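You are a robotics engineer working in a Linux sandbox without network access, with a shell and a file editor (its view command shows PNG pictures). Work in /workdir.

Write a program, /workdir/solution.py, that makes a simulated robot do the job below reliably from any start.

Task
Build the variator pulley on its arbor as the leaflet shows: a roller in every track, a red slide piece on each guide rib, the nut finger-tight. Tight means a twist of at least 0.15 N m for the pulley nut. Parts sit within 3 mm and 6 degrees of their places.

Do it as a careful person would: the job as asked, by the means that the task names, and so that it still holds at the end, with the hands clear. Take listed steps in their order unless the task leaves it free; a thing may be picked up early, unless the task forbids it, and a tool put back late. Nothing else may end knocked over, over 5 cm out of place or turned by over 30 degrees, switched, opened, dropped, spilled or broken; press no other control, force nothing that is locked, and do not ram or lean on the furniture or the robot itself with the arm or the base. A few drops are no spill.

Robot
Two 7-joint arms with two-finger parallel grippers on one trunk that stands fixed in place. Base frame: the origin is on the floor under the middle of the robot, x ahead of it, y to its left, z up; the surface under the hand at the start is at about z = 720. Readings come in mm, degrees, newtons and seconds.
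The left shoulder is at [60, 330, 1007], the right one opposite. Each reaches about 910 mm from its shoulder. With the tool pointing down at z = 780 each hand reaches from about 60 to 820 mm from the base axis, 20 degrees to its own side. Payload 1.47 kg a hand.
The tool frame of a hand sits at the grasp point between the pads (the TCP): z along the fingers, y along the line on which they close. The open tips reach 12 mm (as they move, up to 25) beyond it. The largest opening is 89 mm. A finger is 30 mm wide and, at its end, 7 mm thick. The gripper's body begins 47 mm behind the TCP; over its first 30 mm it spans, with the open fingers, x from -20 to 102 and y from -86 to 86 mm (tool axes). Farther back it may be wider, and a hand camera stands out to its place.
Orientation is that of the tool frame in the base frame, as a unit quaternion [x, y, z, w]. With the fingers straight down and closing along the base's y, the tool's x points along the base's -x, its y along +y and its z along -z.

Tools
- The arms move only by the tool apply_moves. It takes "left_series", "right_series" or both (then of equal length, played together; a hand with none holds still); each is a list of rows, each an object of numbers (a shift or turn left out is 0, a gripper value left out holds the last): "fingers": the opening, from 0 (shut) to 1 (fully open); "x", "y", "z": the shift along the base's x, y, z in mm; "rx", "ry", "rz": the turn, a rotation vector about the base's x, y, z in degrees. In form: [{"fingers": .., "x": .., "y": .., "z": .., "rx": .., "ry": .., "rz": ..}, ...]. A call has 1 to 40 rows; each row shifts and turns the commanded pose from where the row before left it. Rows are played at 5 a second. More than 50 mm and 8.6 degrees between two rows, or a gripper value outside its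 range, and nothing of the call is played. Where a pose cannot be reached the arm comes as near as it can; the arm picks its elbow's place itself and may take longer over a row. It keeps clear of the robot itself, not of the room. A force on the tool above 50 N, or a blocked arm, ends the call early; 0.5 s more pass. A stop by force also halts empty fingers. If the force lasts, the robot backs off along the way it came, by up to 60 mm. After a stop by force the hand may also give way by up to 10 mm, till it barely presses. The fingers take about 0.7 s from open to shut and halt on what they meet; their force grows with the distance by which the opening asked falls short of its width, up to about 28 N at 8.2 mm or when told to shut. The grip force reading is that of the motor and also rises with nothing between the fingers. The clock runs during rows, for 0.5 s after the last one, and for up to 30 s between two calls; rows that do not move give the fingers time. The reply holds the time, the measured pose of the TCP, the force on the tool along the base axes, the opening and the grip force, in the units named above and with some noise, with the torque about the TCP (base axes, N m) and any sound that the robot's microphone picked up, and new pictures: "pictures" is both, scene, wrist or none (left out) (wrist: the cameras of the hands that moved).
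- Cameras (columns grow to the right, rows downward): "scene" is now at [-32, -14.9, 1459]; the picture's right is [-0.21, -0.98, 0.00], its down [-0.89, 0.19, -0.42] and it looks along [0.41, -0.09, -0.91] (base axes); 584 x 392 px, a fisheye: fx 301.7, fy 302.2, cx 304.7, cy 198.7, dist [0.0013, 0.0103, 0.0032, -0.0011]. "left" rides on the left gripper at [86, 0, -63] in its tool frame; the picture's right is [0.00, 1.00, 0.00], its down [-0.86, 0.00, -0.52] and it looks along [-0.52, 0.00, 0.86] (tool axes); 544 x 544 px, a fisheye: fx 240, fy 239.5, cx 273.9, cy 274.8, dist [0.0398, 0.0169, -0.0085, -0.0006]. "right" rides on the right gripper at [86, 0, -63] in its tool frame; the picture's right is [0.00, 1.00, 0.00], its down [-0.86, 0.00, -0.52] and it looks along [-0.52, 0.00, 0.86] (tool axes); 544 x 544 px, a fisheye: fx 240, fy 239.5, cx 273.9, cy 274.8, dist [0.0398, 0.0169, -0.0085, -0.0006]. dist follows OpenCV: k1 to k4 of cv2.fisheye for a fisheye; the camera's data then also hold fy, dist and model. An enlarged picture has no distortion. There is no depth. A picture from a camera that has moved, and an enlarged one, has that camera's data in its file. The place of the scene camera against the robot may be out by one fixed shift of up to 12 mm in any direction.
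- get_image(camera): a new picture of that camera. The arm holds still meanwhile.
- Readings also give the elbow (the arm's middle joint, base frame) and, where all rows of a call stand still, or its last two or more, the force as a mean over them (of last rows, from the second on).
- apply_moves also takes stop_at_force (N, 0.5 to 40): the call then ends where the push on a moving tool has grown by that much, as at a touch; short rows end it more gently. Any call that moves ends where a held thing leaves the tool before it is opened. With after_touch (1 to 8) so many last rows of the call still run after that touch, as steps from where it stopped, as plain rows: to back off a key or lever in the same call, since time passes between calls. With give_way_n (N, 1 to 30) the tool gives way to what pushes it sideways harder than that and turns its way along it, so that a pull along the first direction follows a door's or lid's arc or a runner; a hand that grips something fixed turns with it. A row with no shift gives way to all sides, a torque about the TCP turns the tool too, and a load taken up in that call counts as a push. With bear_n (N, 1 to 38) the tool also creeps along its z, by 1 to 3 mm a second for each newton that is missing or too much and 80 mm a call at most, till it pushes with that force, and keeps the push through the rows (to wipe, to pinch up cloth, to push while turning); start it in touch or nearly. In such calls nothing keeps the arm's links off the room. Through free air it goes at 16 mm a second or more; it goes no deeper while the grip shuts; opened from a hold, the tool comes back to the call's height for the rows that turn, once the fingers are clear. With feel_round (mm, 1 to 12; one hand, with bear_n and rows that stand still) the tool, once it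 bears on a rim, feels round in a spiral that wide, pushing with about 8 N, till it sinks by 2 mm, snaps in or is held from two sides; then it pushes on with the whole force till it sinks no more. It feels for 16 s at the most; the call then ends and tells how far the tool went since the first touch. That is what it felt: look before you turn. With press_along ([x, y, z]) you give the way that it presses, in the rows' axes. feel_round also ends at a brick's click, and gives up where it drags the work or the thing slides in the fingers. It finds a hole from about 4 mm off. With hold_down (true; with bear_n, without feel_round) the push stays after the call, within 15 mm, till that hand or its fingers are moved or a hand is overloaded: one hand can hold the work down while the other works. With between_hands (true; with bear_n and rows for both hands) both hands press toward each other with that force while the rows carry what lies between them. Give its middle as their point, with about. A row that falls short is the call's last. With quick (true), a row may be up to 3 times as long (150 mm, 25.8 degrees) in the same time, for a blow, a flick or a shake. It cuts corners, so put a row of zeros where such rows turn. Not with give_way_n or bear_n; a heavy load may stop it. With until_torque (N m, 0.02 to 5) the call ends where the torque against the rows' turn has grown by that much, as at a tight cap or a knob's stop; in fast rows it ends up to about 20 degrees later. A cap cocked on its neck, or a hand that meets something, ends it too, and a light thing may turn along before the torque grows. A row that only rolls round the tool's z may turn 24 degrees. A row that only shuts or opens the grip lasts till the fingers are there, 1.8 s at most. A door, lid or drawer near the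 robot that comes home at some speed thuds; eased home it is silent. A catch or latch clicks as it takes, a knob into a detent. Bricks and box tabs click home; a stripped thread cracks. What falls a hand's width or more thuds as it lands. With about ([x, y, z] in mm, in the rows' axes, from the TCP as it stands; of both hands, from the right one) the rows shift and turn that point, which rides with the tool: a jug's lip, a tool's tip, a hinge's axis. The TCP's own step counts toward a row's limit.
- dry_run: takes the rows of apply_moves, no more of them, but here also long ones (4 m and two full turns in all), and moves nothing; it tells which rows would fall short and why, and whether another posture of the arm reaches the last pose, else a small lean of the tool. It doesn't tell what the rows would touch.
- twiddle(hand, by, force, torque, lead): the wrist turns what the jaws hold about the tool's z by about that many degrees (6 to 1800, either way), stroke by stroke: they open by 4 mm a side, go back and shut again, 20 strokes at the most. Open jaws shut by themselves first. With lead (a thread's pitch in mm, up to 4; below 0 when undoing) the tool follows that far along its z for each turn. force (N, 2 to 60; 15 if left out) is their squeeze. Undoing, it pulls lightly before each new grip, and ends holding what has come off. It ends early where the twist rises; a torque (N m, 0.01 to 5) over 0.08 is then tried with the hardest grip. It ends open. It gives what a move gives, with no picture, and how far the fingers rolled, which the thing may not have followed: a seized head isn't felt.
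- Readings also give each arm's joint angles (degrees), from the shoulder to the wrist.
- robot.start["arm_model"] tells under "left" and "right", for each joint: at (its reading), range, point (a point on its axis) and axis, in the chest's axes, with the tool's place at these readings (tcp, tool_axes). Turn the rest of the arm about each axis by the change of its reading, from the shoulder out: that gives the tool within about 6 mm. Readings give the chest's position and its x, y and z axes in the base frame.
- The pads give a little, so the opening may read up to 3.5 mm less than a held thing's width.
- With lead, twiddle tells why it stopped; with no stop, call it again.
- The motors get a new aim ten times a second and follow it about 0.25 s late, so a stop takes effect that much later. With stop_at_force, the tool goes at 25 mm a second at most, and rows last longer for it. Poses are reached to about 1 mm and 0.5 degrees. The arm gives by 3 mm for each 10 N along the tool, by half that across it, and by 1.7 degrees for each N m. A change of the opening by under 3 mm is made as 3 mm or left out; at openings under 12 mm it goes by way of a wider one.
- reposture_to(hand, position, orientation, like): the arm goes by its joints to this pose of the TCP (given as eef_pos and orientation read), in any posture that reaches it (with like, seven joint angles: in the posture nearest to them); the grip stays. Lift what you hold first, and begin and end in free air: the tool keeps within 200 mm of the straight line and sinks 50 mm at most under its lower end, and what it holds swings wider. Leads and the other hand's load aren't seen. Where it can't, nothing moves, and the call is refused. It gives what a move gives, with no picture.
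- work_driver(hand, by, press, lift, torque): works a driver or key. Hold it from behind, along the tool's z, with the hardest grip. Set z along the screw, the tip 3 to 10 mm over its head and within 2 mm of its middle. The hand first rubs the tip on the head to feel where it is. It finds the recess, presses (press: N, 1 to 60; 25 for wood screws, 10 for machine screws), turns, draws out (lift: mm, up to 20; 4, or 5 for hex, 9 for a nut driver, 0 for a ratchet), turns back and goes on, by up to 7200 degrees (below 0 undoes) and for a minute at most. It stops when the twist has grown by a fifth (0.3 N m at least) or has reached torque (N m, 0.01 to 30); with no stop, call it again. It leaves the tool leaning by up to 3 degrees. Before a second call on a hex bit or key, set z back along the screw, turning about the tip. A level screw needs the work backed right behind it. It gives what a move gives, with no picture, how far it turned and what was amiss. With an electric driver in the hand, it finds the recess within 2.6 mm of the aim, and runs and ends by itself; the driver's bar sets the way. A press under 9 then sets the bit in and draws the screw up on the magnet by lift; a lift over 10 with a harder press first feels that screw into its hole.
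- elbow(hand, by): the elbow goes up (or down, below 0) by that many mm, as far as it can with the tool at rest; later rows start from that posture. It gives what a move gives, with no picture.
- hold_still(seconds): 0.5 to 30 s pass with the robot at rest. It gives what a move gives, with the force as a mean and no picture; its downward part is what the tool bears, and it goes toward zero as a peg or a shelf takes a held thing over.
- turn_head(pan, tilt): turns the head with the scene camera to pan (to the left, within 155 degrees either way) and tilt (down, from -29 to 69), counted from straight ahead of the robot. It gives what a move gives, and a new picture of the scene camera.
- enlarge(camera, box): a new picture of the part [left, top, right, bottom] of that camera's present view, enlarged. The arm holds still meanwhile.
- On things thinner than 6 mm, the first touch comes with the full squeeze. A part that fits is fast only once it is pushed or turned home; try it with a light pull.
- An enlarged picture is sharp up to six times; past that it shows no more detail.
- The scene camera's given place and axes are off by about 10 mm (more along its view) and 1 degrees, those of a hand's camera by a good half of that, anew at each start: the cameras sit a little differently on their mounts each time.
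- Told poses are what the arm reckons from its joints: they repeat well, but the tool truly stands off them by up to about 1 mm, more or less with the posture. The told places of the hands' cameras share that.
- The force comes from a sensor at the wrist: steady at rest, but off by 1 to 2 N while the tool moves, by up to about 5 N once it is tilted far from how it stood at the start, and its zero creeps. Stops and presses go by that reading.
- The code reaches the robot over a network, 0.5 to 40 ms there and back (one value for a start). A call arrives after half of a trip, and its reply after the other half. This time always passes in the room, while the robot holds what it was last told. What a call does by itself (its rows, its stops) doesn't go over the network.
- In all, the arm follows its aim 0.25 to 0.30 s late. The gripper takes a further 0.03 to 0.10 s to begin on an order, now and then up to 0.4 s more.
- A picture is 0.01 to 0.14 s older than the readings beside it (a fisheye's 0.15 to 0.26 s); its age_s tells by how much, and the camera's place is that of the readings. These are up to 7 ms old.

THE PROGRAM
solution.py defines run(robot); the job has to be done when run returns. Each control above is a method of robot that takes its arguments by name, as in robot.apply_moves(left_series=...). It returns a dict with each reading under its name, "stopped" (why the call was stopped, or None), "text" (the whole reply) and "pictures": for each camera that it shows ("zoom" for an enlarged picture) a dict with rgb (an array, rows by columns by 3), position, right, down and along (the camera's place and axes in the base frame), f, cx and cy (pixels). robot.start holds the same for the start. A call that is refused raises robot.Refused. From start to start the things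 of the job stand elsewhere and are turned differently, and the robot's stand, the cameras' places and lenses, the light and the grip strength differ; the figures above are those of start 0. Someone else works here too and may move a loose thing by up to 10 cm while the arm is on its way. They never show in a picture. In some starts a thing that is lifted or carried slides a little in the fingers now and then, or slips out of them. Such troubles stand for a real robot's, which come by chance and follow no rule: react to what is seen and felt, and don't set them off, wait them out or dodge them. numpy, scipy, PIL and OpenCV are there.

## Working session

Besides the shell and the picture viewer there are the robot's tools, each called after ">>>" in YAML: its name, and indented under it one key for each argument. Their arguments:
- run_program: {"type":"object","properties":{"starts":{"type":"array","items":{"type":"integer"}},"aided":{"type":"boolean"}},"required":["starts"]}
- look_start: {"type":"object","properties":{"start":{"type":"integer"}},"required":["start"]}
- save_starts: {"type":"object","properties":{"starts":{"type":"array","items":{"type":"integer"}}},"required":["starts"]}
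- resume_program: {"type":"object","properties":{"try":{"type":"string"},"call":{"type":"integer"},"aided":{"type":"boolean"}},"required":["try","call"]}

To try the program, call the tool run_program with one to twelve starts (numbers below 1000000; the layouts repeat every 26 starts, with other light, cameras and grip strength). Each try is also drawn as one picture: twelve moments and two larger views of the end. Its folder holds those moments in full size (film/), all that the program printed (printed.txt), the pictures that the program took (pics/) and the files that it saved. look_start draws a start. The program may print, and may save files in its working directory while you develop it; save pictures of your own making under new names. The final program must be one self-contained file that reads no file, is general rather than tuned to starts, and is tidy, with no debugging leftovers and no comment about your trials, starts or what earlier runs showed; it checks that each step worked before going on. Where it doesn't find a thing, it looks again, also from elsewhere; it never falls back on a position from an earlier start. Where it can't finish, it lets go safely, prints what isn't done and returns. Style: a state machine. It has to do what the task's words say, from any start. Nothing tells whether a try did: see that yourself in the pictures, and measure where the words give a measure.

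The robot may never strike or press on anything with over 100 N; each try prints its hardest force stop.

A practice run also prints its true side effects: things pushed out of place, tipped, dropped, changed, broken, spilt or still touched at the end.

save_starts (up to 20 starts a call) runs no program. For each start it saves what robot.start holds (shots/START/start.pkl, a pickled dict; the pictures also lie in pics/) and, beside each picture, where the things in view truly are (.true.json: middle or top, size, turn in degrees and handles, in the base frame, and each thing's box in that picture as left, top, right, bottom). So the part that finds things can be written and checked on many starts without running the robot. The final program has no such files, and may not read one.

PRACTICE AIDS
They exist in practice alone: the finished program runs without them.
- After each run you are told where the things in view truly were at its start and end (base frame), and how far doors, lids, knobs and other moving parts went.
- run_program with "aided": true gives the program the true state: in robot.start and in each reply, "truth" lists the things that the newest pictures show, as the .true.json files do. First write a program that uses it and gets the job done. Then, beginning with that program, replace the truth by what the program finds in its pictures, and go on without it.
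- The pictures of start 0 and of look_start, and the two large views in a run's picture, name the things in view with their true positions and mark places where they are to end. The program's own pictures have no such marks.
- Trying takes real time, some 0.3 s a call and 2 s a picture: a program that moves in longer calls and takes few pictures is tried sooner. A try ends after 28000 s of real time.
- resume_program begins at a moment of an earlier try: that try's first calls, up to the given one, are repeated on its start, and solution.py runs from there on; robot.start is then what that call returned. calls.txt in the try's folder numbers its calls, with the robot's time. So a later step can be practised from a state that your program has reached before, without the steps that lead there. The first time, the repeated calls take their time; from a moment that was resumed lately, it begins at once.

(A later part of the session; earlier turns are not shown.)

>>> run_program:
  starts: [24,11]
  aided: true

```text
start 24: the program ran to its end; ended at 285 s after 174 calls; force stops 0; side effects: none; picture: runs/012_start24/film.png
truly, at the start (base frame, mm): pulley arbor middle [615.0, 209.0, 769.0], turned 116.0 degrees; pulley washer middle [755.0, 66.0, 737.0], turned -81.0 degrees; steel sleeve middle [621.0, 95.0, 730.0], turned -168.0 degrees; sliding pulley middle [479.0, 428.0, 751.0], turned 100.0 degrees; roller weight middle [680.0, -86.0, 736.0], turned 26.0 degrees; roller weight middle [552.0, -4.0, 736.0], turned -82.0 degrees; roller weight middle [715.0, 83.0, 736.0], turned 10.0 degrees; roller weight middle [472.0, -80.0, 728.0], turned -75.0 degrees; roller weight middle [667.0, -4.0, 736.0], turned 30.0 degrees; slide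 piece middle [706.0, 14.0, 736.0], turned -67.0 degrees; slide piece middle [582.0, -78.0, 738.0], turned -130.0 degrees; slide piece middle [514.0, 68.0, 728.0], turned -18.0 degrees; ramp plate middle [612.0, 413.0, 741.0], turned -74.0 degrees; pulley nut middle [679.0, -41.0, 734.0], turned 120.0 degrees; roller board middle [665.0, -5.0, 730.0], turned -81.0 degrees; cover bolt middle [882.0, -329.0, 916.0], turned 94.0 degrees
truly, at the end (base frame, mm): pulley arbor middle [615.0, 209.0, 769.0], turned 116.0 degrees; pulley washer middle [755.0, 66.0, 737.0], turned -81.0 degrees; pulley washer middle [764.0, 11.0, 737.0], turned -81.0 degrees; steel sleeve middle [621.0, 95.0, 730.0], turned -168.0 degrees; sliding pulley middle [479.0, 428.0, 751.0], turned 100.0 degrees; roller weight middle [680.0, -86.0, 736.0], turned 26.0 degrees; roller weight middle [552.0, -4.0, 736.0], turned -82.0 degrees; roller weight middle [715.0, 83.0, 736.0], turned 10.0 degrees; roller weight middle [472.0, -80.0, 728.0], turned -75.0 degrees; roller weight middle [790.0, -31.0, 736.0], turned -57.0 degrees; roller weight middle [667.0, -4.0, 736.0], turned 30.0 degrees; slide piece middle [706.0, 14.0, 736.0], turned -67.0 degrees; slide piece middle [582.0, -78.0, 738.0], turned -130.0 degrees; slide piece middle [514.0, 68.0, 728.0], turned -18.0 degrees; ramp plate middle [612.0, 413.0, 741.0], turned -74.0 degrees; pulley nut middle [679.0, -41.0, 734.0], turned 120.0 degrees

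start 11: the program ran to its end; ended at 325 s after 198 calls; force stops 0; side effects: none; picture: runs/012_start11/film.png
truly, at the start (base frame, mm): pulley arbor middle [635.0, 166.0, 769.0], turned 68.0 degrees; pulley washer middle [701.0, 13.0, 737.0], turned -91.0 degrees; pulley washer middle [700.0, -42.0, 737.0], turned -91.0 degrees; steel sleeve middle [645.0, -52.0, 743.0], turned -97.0 degrees; sliding pulley middle [596.0, 339.0, 751.0], turned 136.0 degrees; roller weight middle [532.0, 39.0, 736.0], turned -52.0 degrees; roller weight middle [580.0, -117.0, 736.0], turned -132.0 degrees; roller weight middle [697.0, -98.0, 736.0], turned -125.0 degrees; roller weight middle [663.0, 45.0, 736.0], turned -55.0 degrees; roller weight middle [601.0, 13.0, 736.0], turned 144.0 degrees; roller weight middle [450.0, -116.0, 726.0], turned -40.0 degrees; slide piece middle [666.0, 0.0, 736.0], turned 3.0 degrees; slide piece middle [631.0, -84.0, 736.0], turned 122.0 degrees; ramp plate middle [709.0, 426.0, 741.0], turned -64.0 degrees; pulley nut middle [512.0, -114.0, 736.0], turned -73.0 degrees; oil filler plug middle [765.0, -382.0, 1005.0], turned -91.0 degrees
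truly, at the end (base frame, mm): pulley arbor middle [692.0, 184.0, 769.0], turned 54.0 degrees; pulley washer middle [701.0, 13.0, 737.0], turned -91.0 degrees; pulley washer middle [700.0, -42.0, 737.0], turned -91.0 degrees; steel sleeve middle [645.0, -52.0, 743.0], turned -97.0 degrees; sliding pulley middle [596.0, 339.0, 751.0], turned 136.0 degrees; roller weight middle [532.0, 39.0, 736.0], turned -52.0 degrees; roller weight middle [580.0, -117.0, 736.0], turned -132.0 degrees; roller weight middle [697.0, -98.0, 736.0], turned -125.0 degrees; roller weight middle [663.0, 45.0, 736.0], turned -55.0 degrees; roller weight middle [601.0, 13.0, 736.0], turned 144.0 degrees; roller weight middle [450.0, -116.0, 726.0], turned -40.0 degrees; slide piece middle [738.0, -12.0, 728.0], turned -110.0 degrees; slide piece middle [666.0, 0.0, 736.0], turned 3.0 degrees; slide piece middle [631.0, -84.0, 736.0], turned 122.0 degrees; ramp plate middle [709.0, 426.0, 741.0], turned -64.0 degrees; pulley nut middle [512.0, -114.0, 736.0], turned -73.0 degrees
```

```bash
cd /workdir; for r in runs/012*; do echo $r; grep TROUBLE $r/log.txt; for n in $(grep TROUBLE $r/log.txt | cut -d' ' -f2 | head -3); do grep "^$n " $r/moves.txt; done; grep -c unreach $r/log.txt; done
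```

```text
runs/012_start11
TROUBLE 134 the right arm stopped: it fell short [539.6   80.11 841.55] [536.7  76.5 841.6] [ 54.1  39.2 -18.2  84.3  13.3  58.9 133.1]
TROUBLE 186 the right arm stopped: it fell short [ 429.72 -163.5   962.15] [ 425.8 -164.7  962.2] [ -6.8 -16.5  24.5 134.1  19.2  59.6 -82.6]
134 226.0 apply_moves right {'rows': 29, 'sum': [8.0, 78.4, 17.1, -15.0, 24.7, -187.8], 'f': []} -> [536.7, 76.5, 841.6] [0.0, -0.2, 0.4] [0.02, 0.0, 0.0] 88.8 0.1 [54.1, 39.2, -18.2, 84.3, 13.3, 58.9, 133.1] 
186 319.0 apply_moves right {'rows': 17, 'sum': [23.0, -63.8, 129.5, 21.6, -22.8, 87.2], 'f': []} -> [425.8, -164.7, 962.2] [0.7, 0.6, 0.6] [-0.11, 0.11, 0.02] 88.8 0.1 [-6.8, -16.5, 24.5, 134.1, 19.2, 59.6, -82.6] 
8
runs/012_start24
TROUBLE 96 the left arm stopped: it fell short [638.55 237.05 880.06] [641.6 236.3 883.4] [ -26.7   48.5   44.6   73.9  -10.3   80.7 -117.2]
TROUBLE 162 the right arm stopped: it fell short [ 429.85 -163.06  963.18] [ 429.9 -158.2  963. ] [ 28.4 -14.2  -7.7 133.6   9.1  57.2 -74.1]
96 153.0 apply_moves left {'rows': 36, 'sum': [23.6, 58.6, -34.7, -74.4, 27.1, -208.0], 'f': []} -> [641.6, 236.3, 883.4] [0.6, 0.2, 0.0] [-0.03, 0.1, -0.01] 88.9 0.0 [-26.7, 48.5, 44.6, 73.9, -10.3, 80.7, -117.2] 
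162 278.4 apply_moves right {'rows': 17, 'sum': [22.3, -63.2, 129.8, 21.6, -22.8, 87.2], 'f': []} -> [429.9, -158.2, 963.0] [0.2, 0.1, 0.1] [-0.02, 0.04, 0.01] 88.9 0.1 [28.4, -14.2, -7.7, 133.6, 9.1, 57.2, -74.1] 
15
```

```bash
cd /workdir; cut -c1-230 runs/012_start11/moves.txt | grep -v "enlarge\|hold_still" | sed -n '40,75p' | sed "s/apply_moves//; s/'f': \[\]//; s/'orientation.*}//"
```

```text
103 162.7  left {'rows': 9, 'sum': [-235.1, 320.7, 59.9, 0.0, 0.0, 0.0], } -> [401.9, 449.4, 1003.4] [0.2, 1.1, -0.2] [-0.13, 0.03, 0.01] 88.8 0.0 [60.0, -43.2, -48.7, 134.8, -53.7, 90.8, 119.5] 
104 163.4  right {'rows': 1, 'sum': [0.0, 0.0, 0.0, 0.0, 0.0, 0.0], } -> [349.9, -450.4, 1000.0] [-0.2, 0.1, 0.5] [-0.02, -0.03, 0.0] 88.8 0.1 [49.5, -59.8, -49.5, 137.2, -40.8, 90.4, -131.6] 
105 164.6  right {'rows': 3, 'sum': [103.7, -42.9, -34.8, 0.0, 0.0, 0.0], } -> [454.2, -492.4, 965.1] [0.4, 0.3, 0.3] [-0.03, 0.06, 0.0] 88.8 0.0 [68.5, -47.9, -72.1, 122.3, -45.6, 80.6, -136.2] 
106 166.9 reposture_to right {'hand': 'right', 'position': [452.43603459030976, -164.30474964449115, 965.21807352492], 'orientation': [0.25875110725983047, 0.9659440249880763, -6.628177348254301e-05, -2.623686049871151e-05], 'like
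107 168.5  right {'rows': 5, 'sum': [66.1, 46.8, -140.7, 2.6, 4.6, -0.1], } -> [518.1, -117.1, 824.6] [0.2, -0.3, 0.4] [0.05, 0.02, -0.01] 88.8 0.1 [22.4, 19.7, 1.2, 115.8, 4.8, 47.8, -129.8] 
110 173.1  right {'rows': 14, 'sum': [-6.7, -33.6, 0.8, 10.2, 4.8, -59.7], } -> [511.0, -151.8, 825.0] [0.4, 0.2, 0.4] [-0.02, 0.07, 0.0] 88.8 0.1 [18.6, 12.9, -1.4, 127.9, 24.9, 37.1, -92.4] 
113 181.3  right {'rows': 33, 'sum': [7.0, 73.5, -8.5, -46.7, -11.2, -184.8], } -> [518.1, -78.9, 816.8] [-0.3, -0.3, 0.2] [0.04, -0.04, 0.04] 88.8 0.1 [54.8, 36.0, -23.1, 95.4, -5.1, 68.6, 136.4] 
116 184.4  right {'rows': 7, 'sum': [0.8, 4.8, 25.6, 24.6, -4.3, 0.0], } -> [518.0, -74.3, 843.1] [0.4, -0.6, 0.2] [0.1, 0.08, -0.01] 88.8 0.1 [48.4, 20.2, -20.4, 114.0, 8.9, 47.3, 123.0] 
119 193.1  right {'rows': 35, 'sum': [131.5, 16.9, -10.8, 11.9, -1.1, 249.7], } -> [648.9, -58.5, 831.4] [-0.2, 0.0, 0.9] [-0.04, -0.03, 0.0] 88.8 0.0 [11.2, 47.3, 18.6, 72.0, -10.2, 65.7, -120.9] 
122 197.6  right {'rows': 14, 'sum': [-6.5, -33.4, 0.7, 10.2, 4.8, -59.7], } -> [643.2, -91.0, 831.9] [0.4, -0.1, 0.9] [0.0, 0.07, 0.02] 88.8 0.1 [8.2, 36.6, 12.3, 91.4, 9.7, 48.4, -78.3] 
125 205.2  right {'rows': 29, 'sum': [8.0, 78.5, 17.0, -15.0, 24.7, -187.8], } -> [650.6, -13.1, 849.0] [-0.4, -0.5, -0.1] [0.06, -0.05, 0.0] 88.8 0.0 [43.7, 49.9, -25.6, 66.8, 20.8, 67.5, 118.4] 
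128 213.9  right {'rows': 35, 'sum': [-114.5, 45.9, -24.8, 11.9, -1.1, 249.7], } -> [536.5, 32.1, 824.8] [0.2, -0.2, 0.9] [0.04, 0.01, -0.01] 88.8 0.0 [19.2, 36.8, 20.5, 91.7, -8.9, 55.9, -108.6] 
131 218.3  right {'rows': 14, 'sum': [-6.5, -33.4, 0.7, 10.2, 4.8, -59.7], } -> [528.8, -1.0, 825.1] [0.6, 0.2, 0.6] [-0.03, 0.09, 0.01] 88.8 0.1 [16.2, 25.9, 16.7, 111.4, 10.0, 36.3, -67.0] 
134 226.0  right {'rows': 29, 'sum': [8.0, 78.4, 17.1, -15.0, 24.7, -187.8], } -> [536.7, 76.5, 841.6] [0.0, -0.2, 0.4] [0.02, 0.0, 0.0] 88.8 0.1 [54.1, 39.2, -18.2, 84.3, 13.3, 58.9, 133.1] 
135 233.6  right {'rows': 35, 'sum': [135.4, -80.4, -17.8, 12.4, -0.7, 250.0], } -> [671.3, -3.5, 824.8] [-0.2, 0.2, 1.5] [-0.03, -0.03, 0.01] 88.8 0.1 [16.2, 61.4, 23.9, 49.1, -17.4, 75.0, -116.7] 
138 238.1  right {'rows': 14, 'sum': [-6.5, -33.4, 0.7, 10.2, 4.8, -59.7], } -> [665.4, -36.2, 825.3] [0.6, -0.1, 1.1] [-0.02, 0.1, 0.02] 88.8 0.0 [8.9, 45.9, 18.5, 78.7, 1.2, 51.4, -69.5] 
141 242.6  right {'rows': 14, 'sum': [-28.5, -50.6, -0.7, -10.2, -4.8, 59.7], } -> [636.4, -86.9, 824.6] [-0.1, 0.4, 1.4] [-0.07, -0.01, -0.01] 88.8 0.0 [3.6, 44.0, 25.1, 80.9, -14.8, 62.0, -120.1] 
144 247.0  right {'rows': 14, 'sum': [-6.4, -33.4, 0.7, 10.2, 4.8, -59.7], } -> [630.1, -120.1, 825.5] [0.6, 0.0, 1.3] [-0.03, 0.11, 0.02] 88.8 0.1 [-1.2, 34.4, 20.4, 98.1, 4.5, 45.2, -77.5] 
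147 255.3  right {'rows': 33, 'sum': [7.0, 73.5, -8.5, -46.7, -11.2, -184.8], } -> [634.9, -47.7, 816.4] [-1.0, 0.1, 0.9] [0.02, -0.13, 0.08] 88.8 0.2 [41.7, 64.8, -21.7, 44.4, 0.5, 89.1, 129.2] 
150 258.3  right {'rows': 7, 'sum': [0.9, 4.9, 25.5, 24.6, -4.3, 0.0], } -> [638.2, -43.2, 844.2] [0.4, 0.0, 2.0] [-0.01, 0.04, 0.0] 88.8 0.0 [37.8, 42.3, -16.2, 78.3, 12.3, 60.9, 119.6] 
153 265.8  right {'rows': 29, 'sum': [62.1, 18.6, -16.1, 15.0, -24.7, 187.8], } -> [698.8, -24.6, 826.8] [0.2, -0.6, 0.9] [0.08, 0.04, -0.01] 88.8 0.1 [8.5, 55.3, 22.8, 62.9, -5.2, 58.6, -66.7] 
156 270.1  right {'rows': 13, 'sum': [-92.2, 4.8, 129.8, -15.0, -7.8, 59.3], } -> [607.2, -20.1, 955.6] [-0.3, -0.5, 0.7] [0.07, -0.04, 0.0] 88.8 0.1 [8.8, 36.4, 31.2, 72.7, -18.7, 76.0, -110.6] 
159 273.8  right {'rows': 10, 'sum': [-8.3, -4.4, -0.0, 0.0, 0.0, -60.0], } -> [599.5, -24.8, 955.6] [0.0, -0.4, 0.6] [0.07, 0.0, 0.0] 88.8 0.1 [14.3, 32.2, 21.5, 76.8, -11.7, 73.3, -54.1] 
162 280.8  right {'rows': 27, 'sum': [4.5, 31.6, -8.5, -12.7, -14.6, -189.0], } -> [604.4, 8.0, 947.6] [-0.1, 0.0, 0.4] [0.0, 0.0, 0.02] 88.8 0.0 [40.9, 45.4, -12.4, 54.2, 1.3, 87.7, 131.6] 
165 288.7  right {'rows': 31, 'sum': [-155.4, -141.8, -65.3, 13.2, 17.1, 218.9], } -> [447.7, -134.2, 881.2] [0.2, 0.1, 0.8] [-0.02, 0.03, 0.0] 88.8 0.2 [15.7, -0.1, 11.2, 132.2, -0.2, 47.9, -93.3] 
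168 292.7  right {'rows': 12, 'sum': [-13.1, 45.5, 22.4, -16.9, 0.7, -59.3], } -> [434.7, -88.3, 903.2] [-0.4, -0.1, 0.8] [0.03, -0.07, 0.01] 88.8 0.0 [23.3, 10.3, 13.2, 113.8, -8.7, 70.3, -19.4] 
171 297.1  right {'rows': 13, 'sum': [-84.3, -11.1, -68.1, 16.8, -29.2, -57.3], } -> [349.8, -99.4, 835.1] [-0.2, -0.2, 0.5] [0.02, 0.0, 0.02] 88.8 0.1 [21.8, -11.8, 20.1, 157.4, -15.5, 23.3, 55.4] 
174 301.3  right {'rows': 13, 'sum': [51.5, 46.4, -22.9, 7.8, 15.0, -59.3], } -> [401.1, -53.1, 812.7] [0.1, 0.0, 0.9] [-0.01, 0.0, 0.0] 88.8 0.1 [19.4, 9.4, 19.6, 134.5, -5.4, 36.8, 102.9] 
177 305.4  right {'rows': 12, 'sum': [19.0, -60.4, 137.7, 11.3, -0.5, -59.7], } -> [419.7, -113.2, 950.4] [0.4, 0.0, 0.6] [0.0, 0.07, 0.01] 88.8 0.0 [11.7, -14.9, 16.3, 137.0, 12.5, 49.5, 140.4] 
180 308.3  right {'rows': 6, 'sum': [46.9, 81.2, -114.9, -21.7, 12.5, 0.0], } -> [466.5, -32.1, 834.9] [-0.5, 0.0, 0.7] [0.02, -0.07, 0.01] 88.8 0.1 [19.8, 27.5, 21.5, 102.9, -15.9, 66.6, 168.6] 
183 314.0  right {'rows': 20, 'sum': [-62.6, -67.2, -3.2, 36.2, 20.9, 114.9], } -> [402.9, -100.5, 832.2] [0.2, 0.4, 0.7] [-0.04, 0.01, -0.01] 88.8 0.1 [-3.0, 12.3, 33.9, 126.9, 1.5, 56.0, 30.1] 
186 319.0  right {'rows': 17, 'sum': [23.0, -63.8, 129.5, 21.6, -22.8, 87.2], } -> [425.8, -164.7, 962.2] [0.7, 0.6, 0.6] [-0.11, 0.11, 0.02] 88.8 0.1 [-6.8, -16.5, 24.5, 134.1, 19.2, 59.6, -82.6] 
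187 319.8  right {'rows': 1, 'sum': [0.0, 0.0, 0.0, 0.0, 0.0, 0.0], 'f': [88.8]} -> [425.9, -164.7, 962.2] [0.7, 0.3, 0.5] [-0.06, 0.12, 0.02] 88.8 0.0 [-6.9, -16.5, 24.6, 134.1, 19.2, 59.6, -82.5] 
191 322.0  right {'rows': 1, 'sum': [0.0, 0.0, 0.0, 0.0, 0.0, 0.0], 'f': [50.0]} -> [425.9, -164.7, 962.2] [0.7, 0.3, 0.7] [-0.05, 0.12, 0.02] 50.0 0.1 [-6.9, -16.5, 24.6, 134.1, 19.2, 59.6, -82.5] 
195 324.1  right {'rows': 1, 'sum': [0.0, 0.0, 0.0, 0.0, 0.0, 0.0], 'f': [20.0]} -> [425.9, -164.7, 962.2] [0.7, 0.2, 0.6] [-0.04, 0.12, 0.02] 20.0 0.0 [-6.9, -16.5, 24.6, 134.1, 19.2, 59.6, -82.5] 
```

View /workdir/runs/012_start11/film.png

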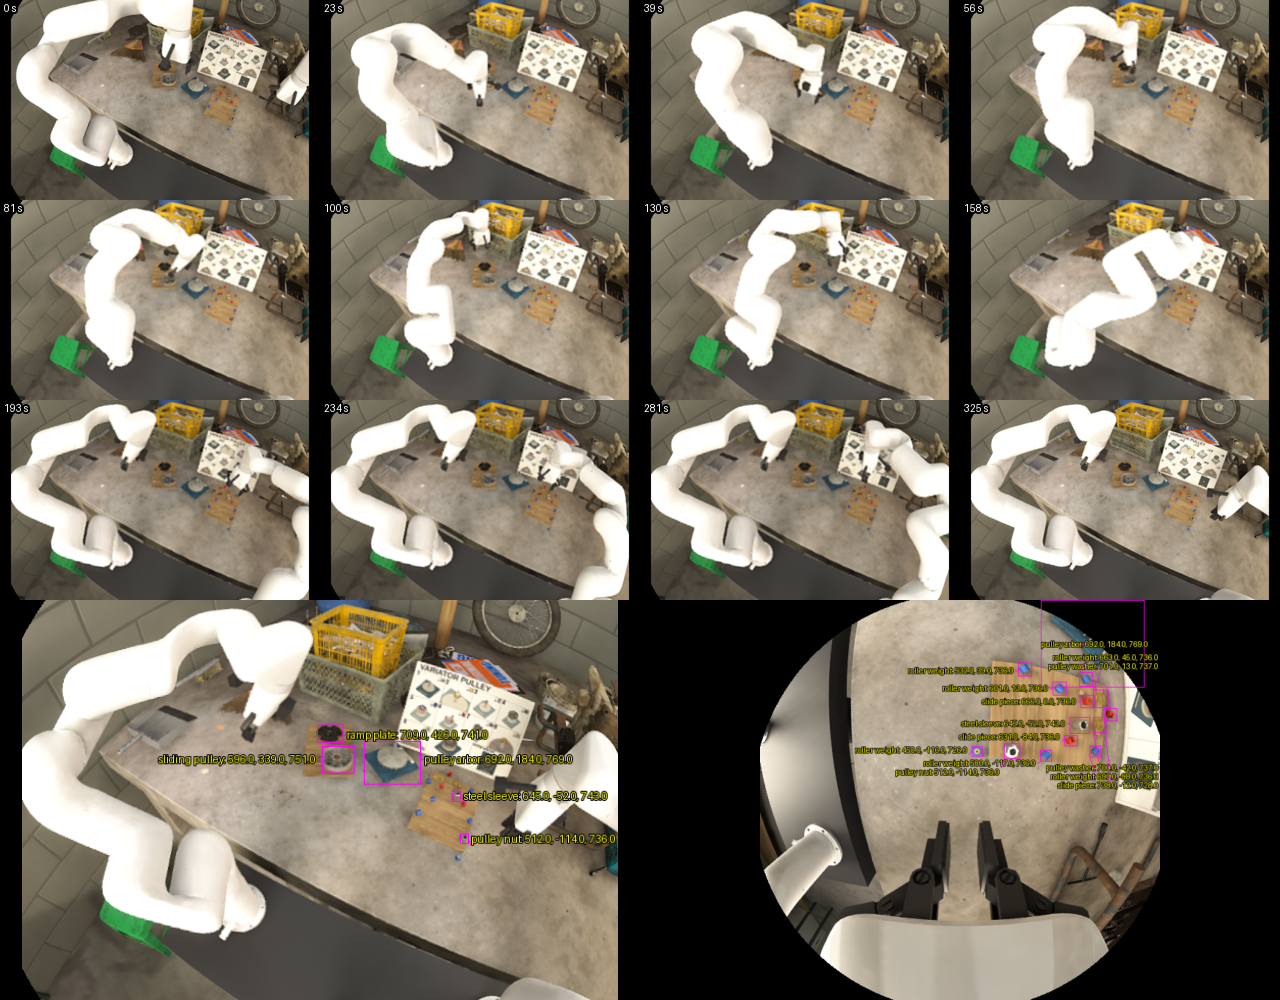

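```bash
cd /workdir && ls dev dev/src runs && wc -l dev/src/*.py
```

```text
dev:
build.py
cal0.py
exp_geo.py
lib0.py
lst.py
mont.py
rec.py
sol.py
src

dev/src:
00_head.py
10_mesh.py
15_parts.py
20_view.py
30_arm.py

runs:
003_start1
004_start0
005_start0
006_start0
008_start0
008_start1
008_start15
009_start0
010_start16
011_start11
011_start24
011_start50
012_start11
012_start24
   98 dev/src/00_head.py
  100 dev/src/10_mesh.py
    9 dev/src/15_parts.py
  149 dev/src/20_view.py
  171 dev/src/30_arm.py
  527 total
```

```bash
cd /workdir && cat dev/src/00_head.py dev/src/10_mesh.py dev/src/15_parts.py
```

```text
"""Builds the variator pulley on its arbor.

Lengths are in mm, angles in degrees, forces in N. A pose is a 4 x 4 matrix in the base frame.
"""
import math

import cv2
import numpy as np
from scipy.optimize import least_squares
from scipy.spatial.transform import Rotation

X, Y, Z = np.eye(3)


# ---------------------------------------------------------------- poses

def unit(v):
    v = np.asarray(v, float)
    return v / np.maximum(np.linalg.norm(v, axis=-1, keepdims=True), 1e-12)


def shift(*offset):
    pose = np.eye(4)
    pose[:3, 3] = offset if len(offset) == 3 else offset[0]
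    return pose


def turn(vector):
    """The pose that turns about the origin by a rotation vector."""
    pose = np.eye(4)
    pose[:3, :3] = cv2.Rodrigues(np.radians(np.asarray(vector, float)))[0]
    return pose


def turn_about(point, vector):
    return shift(point) @ turn(vector) @ shift(-np.asarray(point, float))


def turn_onto(a, b):
    """The shortest rotation vector that takes direction a to direction b."""
    axis = np.cross(a, b)
    return unit(axis) * math.degrees(math.atan2(np.linalg.norm(axis), np.dot(a, b)))


def rotation_vector(pose):
    return Rotation.from_matrix(pose[:3, :3]).as_rotvec(degrees=True)


def inverse(pose):
    back = np.eye(4)
    back[:3, :3] = pose[:3, :3].T
    back[:3, 3] = -pose[:3, :3].T @ pose[:3, 3]
    return back


def place(pose, points):
    return np.asarray(points, float) @ pose[:3, :3].T + pose[:3, 3]


def origin(pose):
    return pose[:3, 3].copy()


def at(pose, point):
    """The same orientation at another point."""
    moved = pose.copy()
    moved[:3, 3] = point
    return moved


def distance(a, b):
    return float(np.linalg.norm(origin(a) - origin(b)))


def angle(a, b):
    return math.degrees(math.atan2(np.linalg.norm(np.cross(a, b)), np.dot(a, b)))


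def azimuth(v):
    return math.degrees(math.atan2(v[1], v[0]))


def heading(degrees):
    return np.array([math.cos(math.radians(degrees)), math.sin(math.radians(degrees)), 0.0])


def wrap(degrees, period=360.0):
    return (degrees + period / 2) % period - period / 2


def tool_pose(point, spin, lean=(0.0, 0.0, 0.0)):
    """A tool pointing down with its camera towards the azimuth spin, then leaned by a rotation vector."""
    return shift(point) @ turn(lean) @ turn(spin * Z) @ turn(180 * X)


def spin_and_lean(pose):
    lean = turn_onto(-Z, pose[:3, 2])
    return azimuth((turn(-lean) @ pose)[:3, 0]), lean
# ---------------------------------------------------------------- shapes

def solid(*rings):
    """Triangles of the closed surface through rings of equal length; the last ring joins the first."""
    a = np.array(rings, float)
    b, c = np.roll(a, -1, 1), np.roll(a, -1, 0)
    d = np.roll(b, -1, 0)
    faces = np.concatenate([np.stack(f, 2).reshape(-1, 3, 3) for f in ((a, b, d), (a, d, c))])
    area = np.linalg.norm(np.cross(faces[:, 1] - faces[:, 0], faces[:, 2] - faces[:, 0]), axis=1)
    faces = faces[area > 1e-6]
    return faces if np.linalg.det(faces).sum() > 0 else faces[:, ::-1]


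def ring(radius, z, sides=48):
    t = np.arange(sides) * 2 * math.pi / sides
    return np.stack([radius * np.cos(t), radius * np.sin(t), np.full(sides, z)], 1)


def lathe(profile, sides=48):
    return solid(*[ring(radius, z, sides) for radius, z in profile])


def slab(outline, y0, y1, hub=None):
    """An outline in x and z, drawn out along y. All its corners are in sight of the hub."""
    hub = np.mean(outline, 0) if hub is None else hub
    middle = [hub] * len(outline)
    return solid(*[[(x, y, z) for x, z in corners]
                   for corners, y in ((middle, y0), (outline, y0), (outline, y1), (middle, y1))])


def box(x0, x1, y0, y1, z0, z1):
    return slab([(x0, z0), (x1, z0), (x1, z1), (x0, z1)], y0, y1)


def around(faces, count, start=0.0):
    """Copies of a solid, evenly spaced about z."""
    return [place(turn((start + 360 * i / count) * Z), faces) for i in range(count)]


class Shape:
    """A union of solids that can tell which of its edges are seen from a point."""

    def __init__(self, *solids):
        self.faces = np.concatenate(solids)
        self.normals = unit(np.cross(self.faces[:, 1] - self.faces[:, 0], self.faces[:, 2] - self.faces[:, 0]))
        self.corners = np.unique(self.faces.reshape(-1, 3).round(4), axis=0)
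        self.middle = (self.corners.min(0) + self.corners.max(0)) / 2
        self.radius = float(np.linalg.norm(self.corners - self.middle, axis=1).max())
        ends, sides, first = [], [], 0
        for faces in solids:
            unmatched = {}
            for i, face in enumerate(faces.round(4).tolist()):
                for k in range(3):
                    a, b = tuple(face[k - 1]), tuple(face[k])
                    if (b, a) in unmatched:
                        ends.append((a, b))
                        sides.append((first + i, unmatched.pop((b, a))))
                    else:
                        unmatched[a, b] = first + i
            first += len(faces)
        self.ends, self.sides = np.array(ends), np.array(sides)
        self.sharp = (self.normals[self.sides[:, 0]] * self.normals[self.sides[:, 1]]).sum(1) < 0.87

    def facing(self, eye):
        return ((eye - self.faces[:, 0]) * self.normals).sum(1) > 1e-3

    def hides(self, eye, points):
        """Which points lie behind the shape, seen from the eye."""
        rays = points - eye
        far = np.linalg.norm(rays, axis=1)
        hidden = np.zeros(len(points), bool)
        near = np.linalg.norm(np.cross(rays, self.middle - eye), axis=1) < self.radius * far
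        if near.any():
            dual = np.linalg.inv(self.faces[self.facing(eye)] - eye).astype(np.float32)
            a, b, c = (rays[near].astype(np.float32) @ dual[:, :, k].T for k in range(3))
            hidden[near] = ((a >= 0) & (b >= 0) & (c >= 0) & (a + b + c > 1 + 0.25 / far[near, None])).any(1)
        return hidden

    def edges(self, eye, step):
        """Points about a step apart on the visible creases and contours, and their directions."""
        front = self.facing(eye)[self.sides]
        ends = self.ends[(front[:, 0] != front[:, 1]) | (self.sharp & front[:, 0])]
        span = ends[:, 1] - ends[:, 0]
        length = np.linalg.norm(span, axis=1)
        total = np.cumsum(length)
        marks = np.arange(step / 2, total[-1], step)
        which = np.searchsorted(total, marks)
        points = ends[which, 1] - span[which] * ((total[which] - marks) / length[which])[:, None]
        seen = ~self.hides(eye, points)
        return points[seen], unit(span[which])[seen]

    def skin(self, step):
        """Points about a step apart all over the surface."""
        points = []
        for face in self.faces:
            n = math.ceil(np.linalg.norm(face - np.roll(face, 1, 0), axis=1).max() / step)
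            i, j = np.nonzero(np.add.outer(np.arange(n + 1), np.arange(n + 1)) <= n)
            points.append(np.stack([i, j, n - i - j], 1) / n @ face)
        points = np.concatenate(points)
        return points[np.unique((points / step).round(), axis=0, return_index=True)[1]]
# ---------------------------------------------------------------- the hand

def tip_depth(opening):
    """How far the finger tips reach beyond the tool's origin: they swing on 55 mm links."""
    return math.sqrt(55.0 ** 2 - (opening / 2 - 8.9) ** 2) - 29.9


def hand_screens(view):
    return []
```

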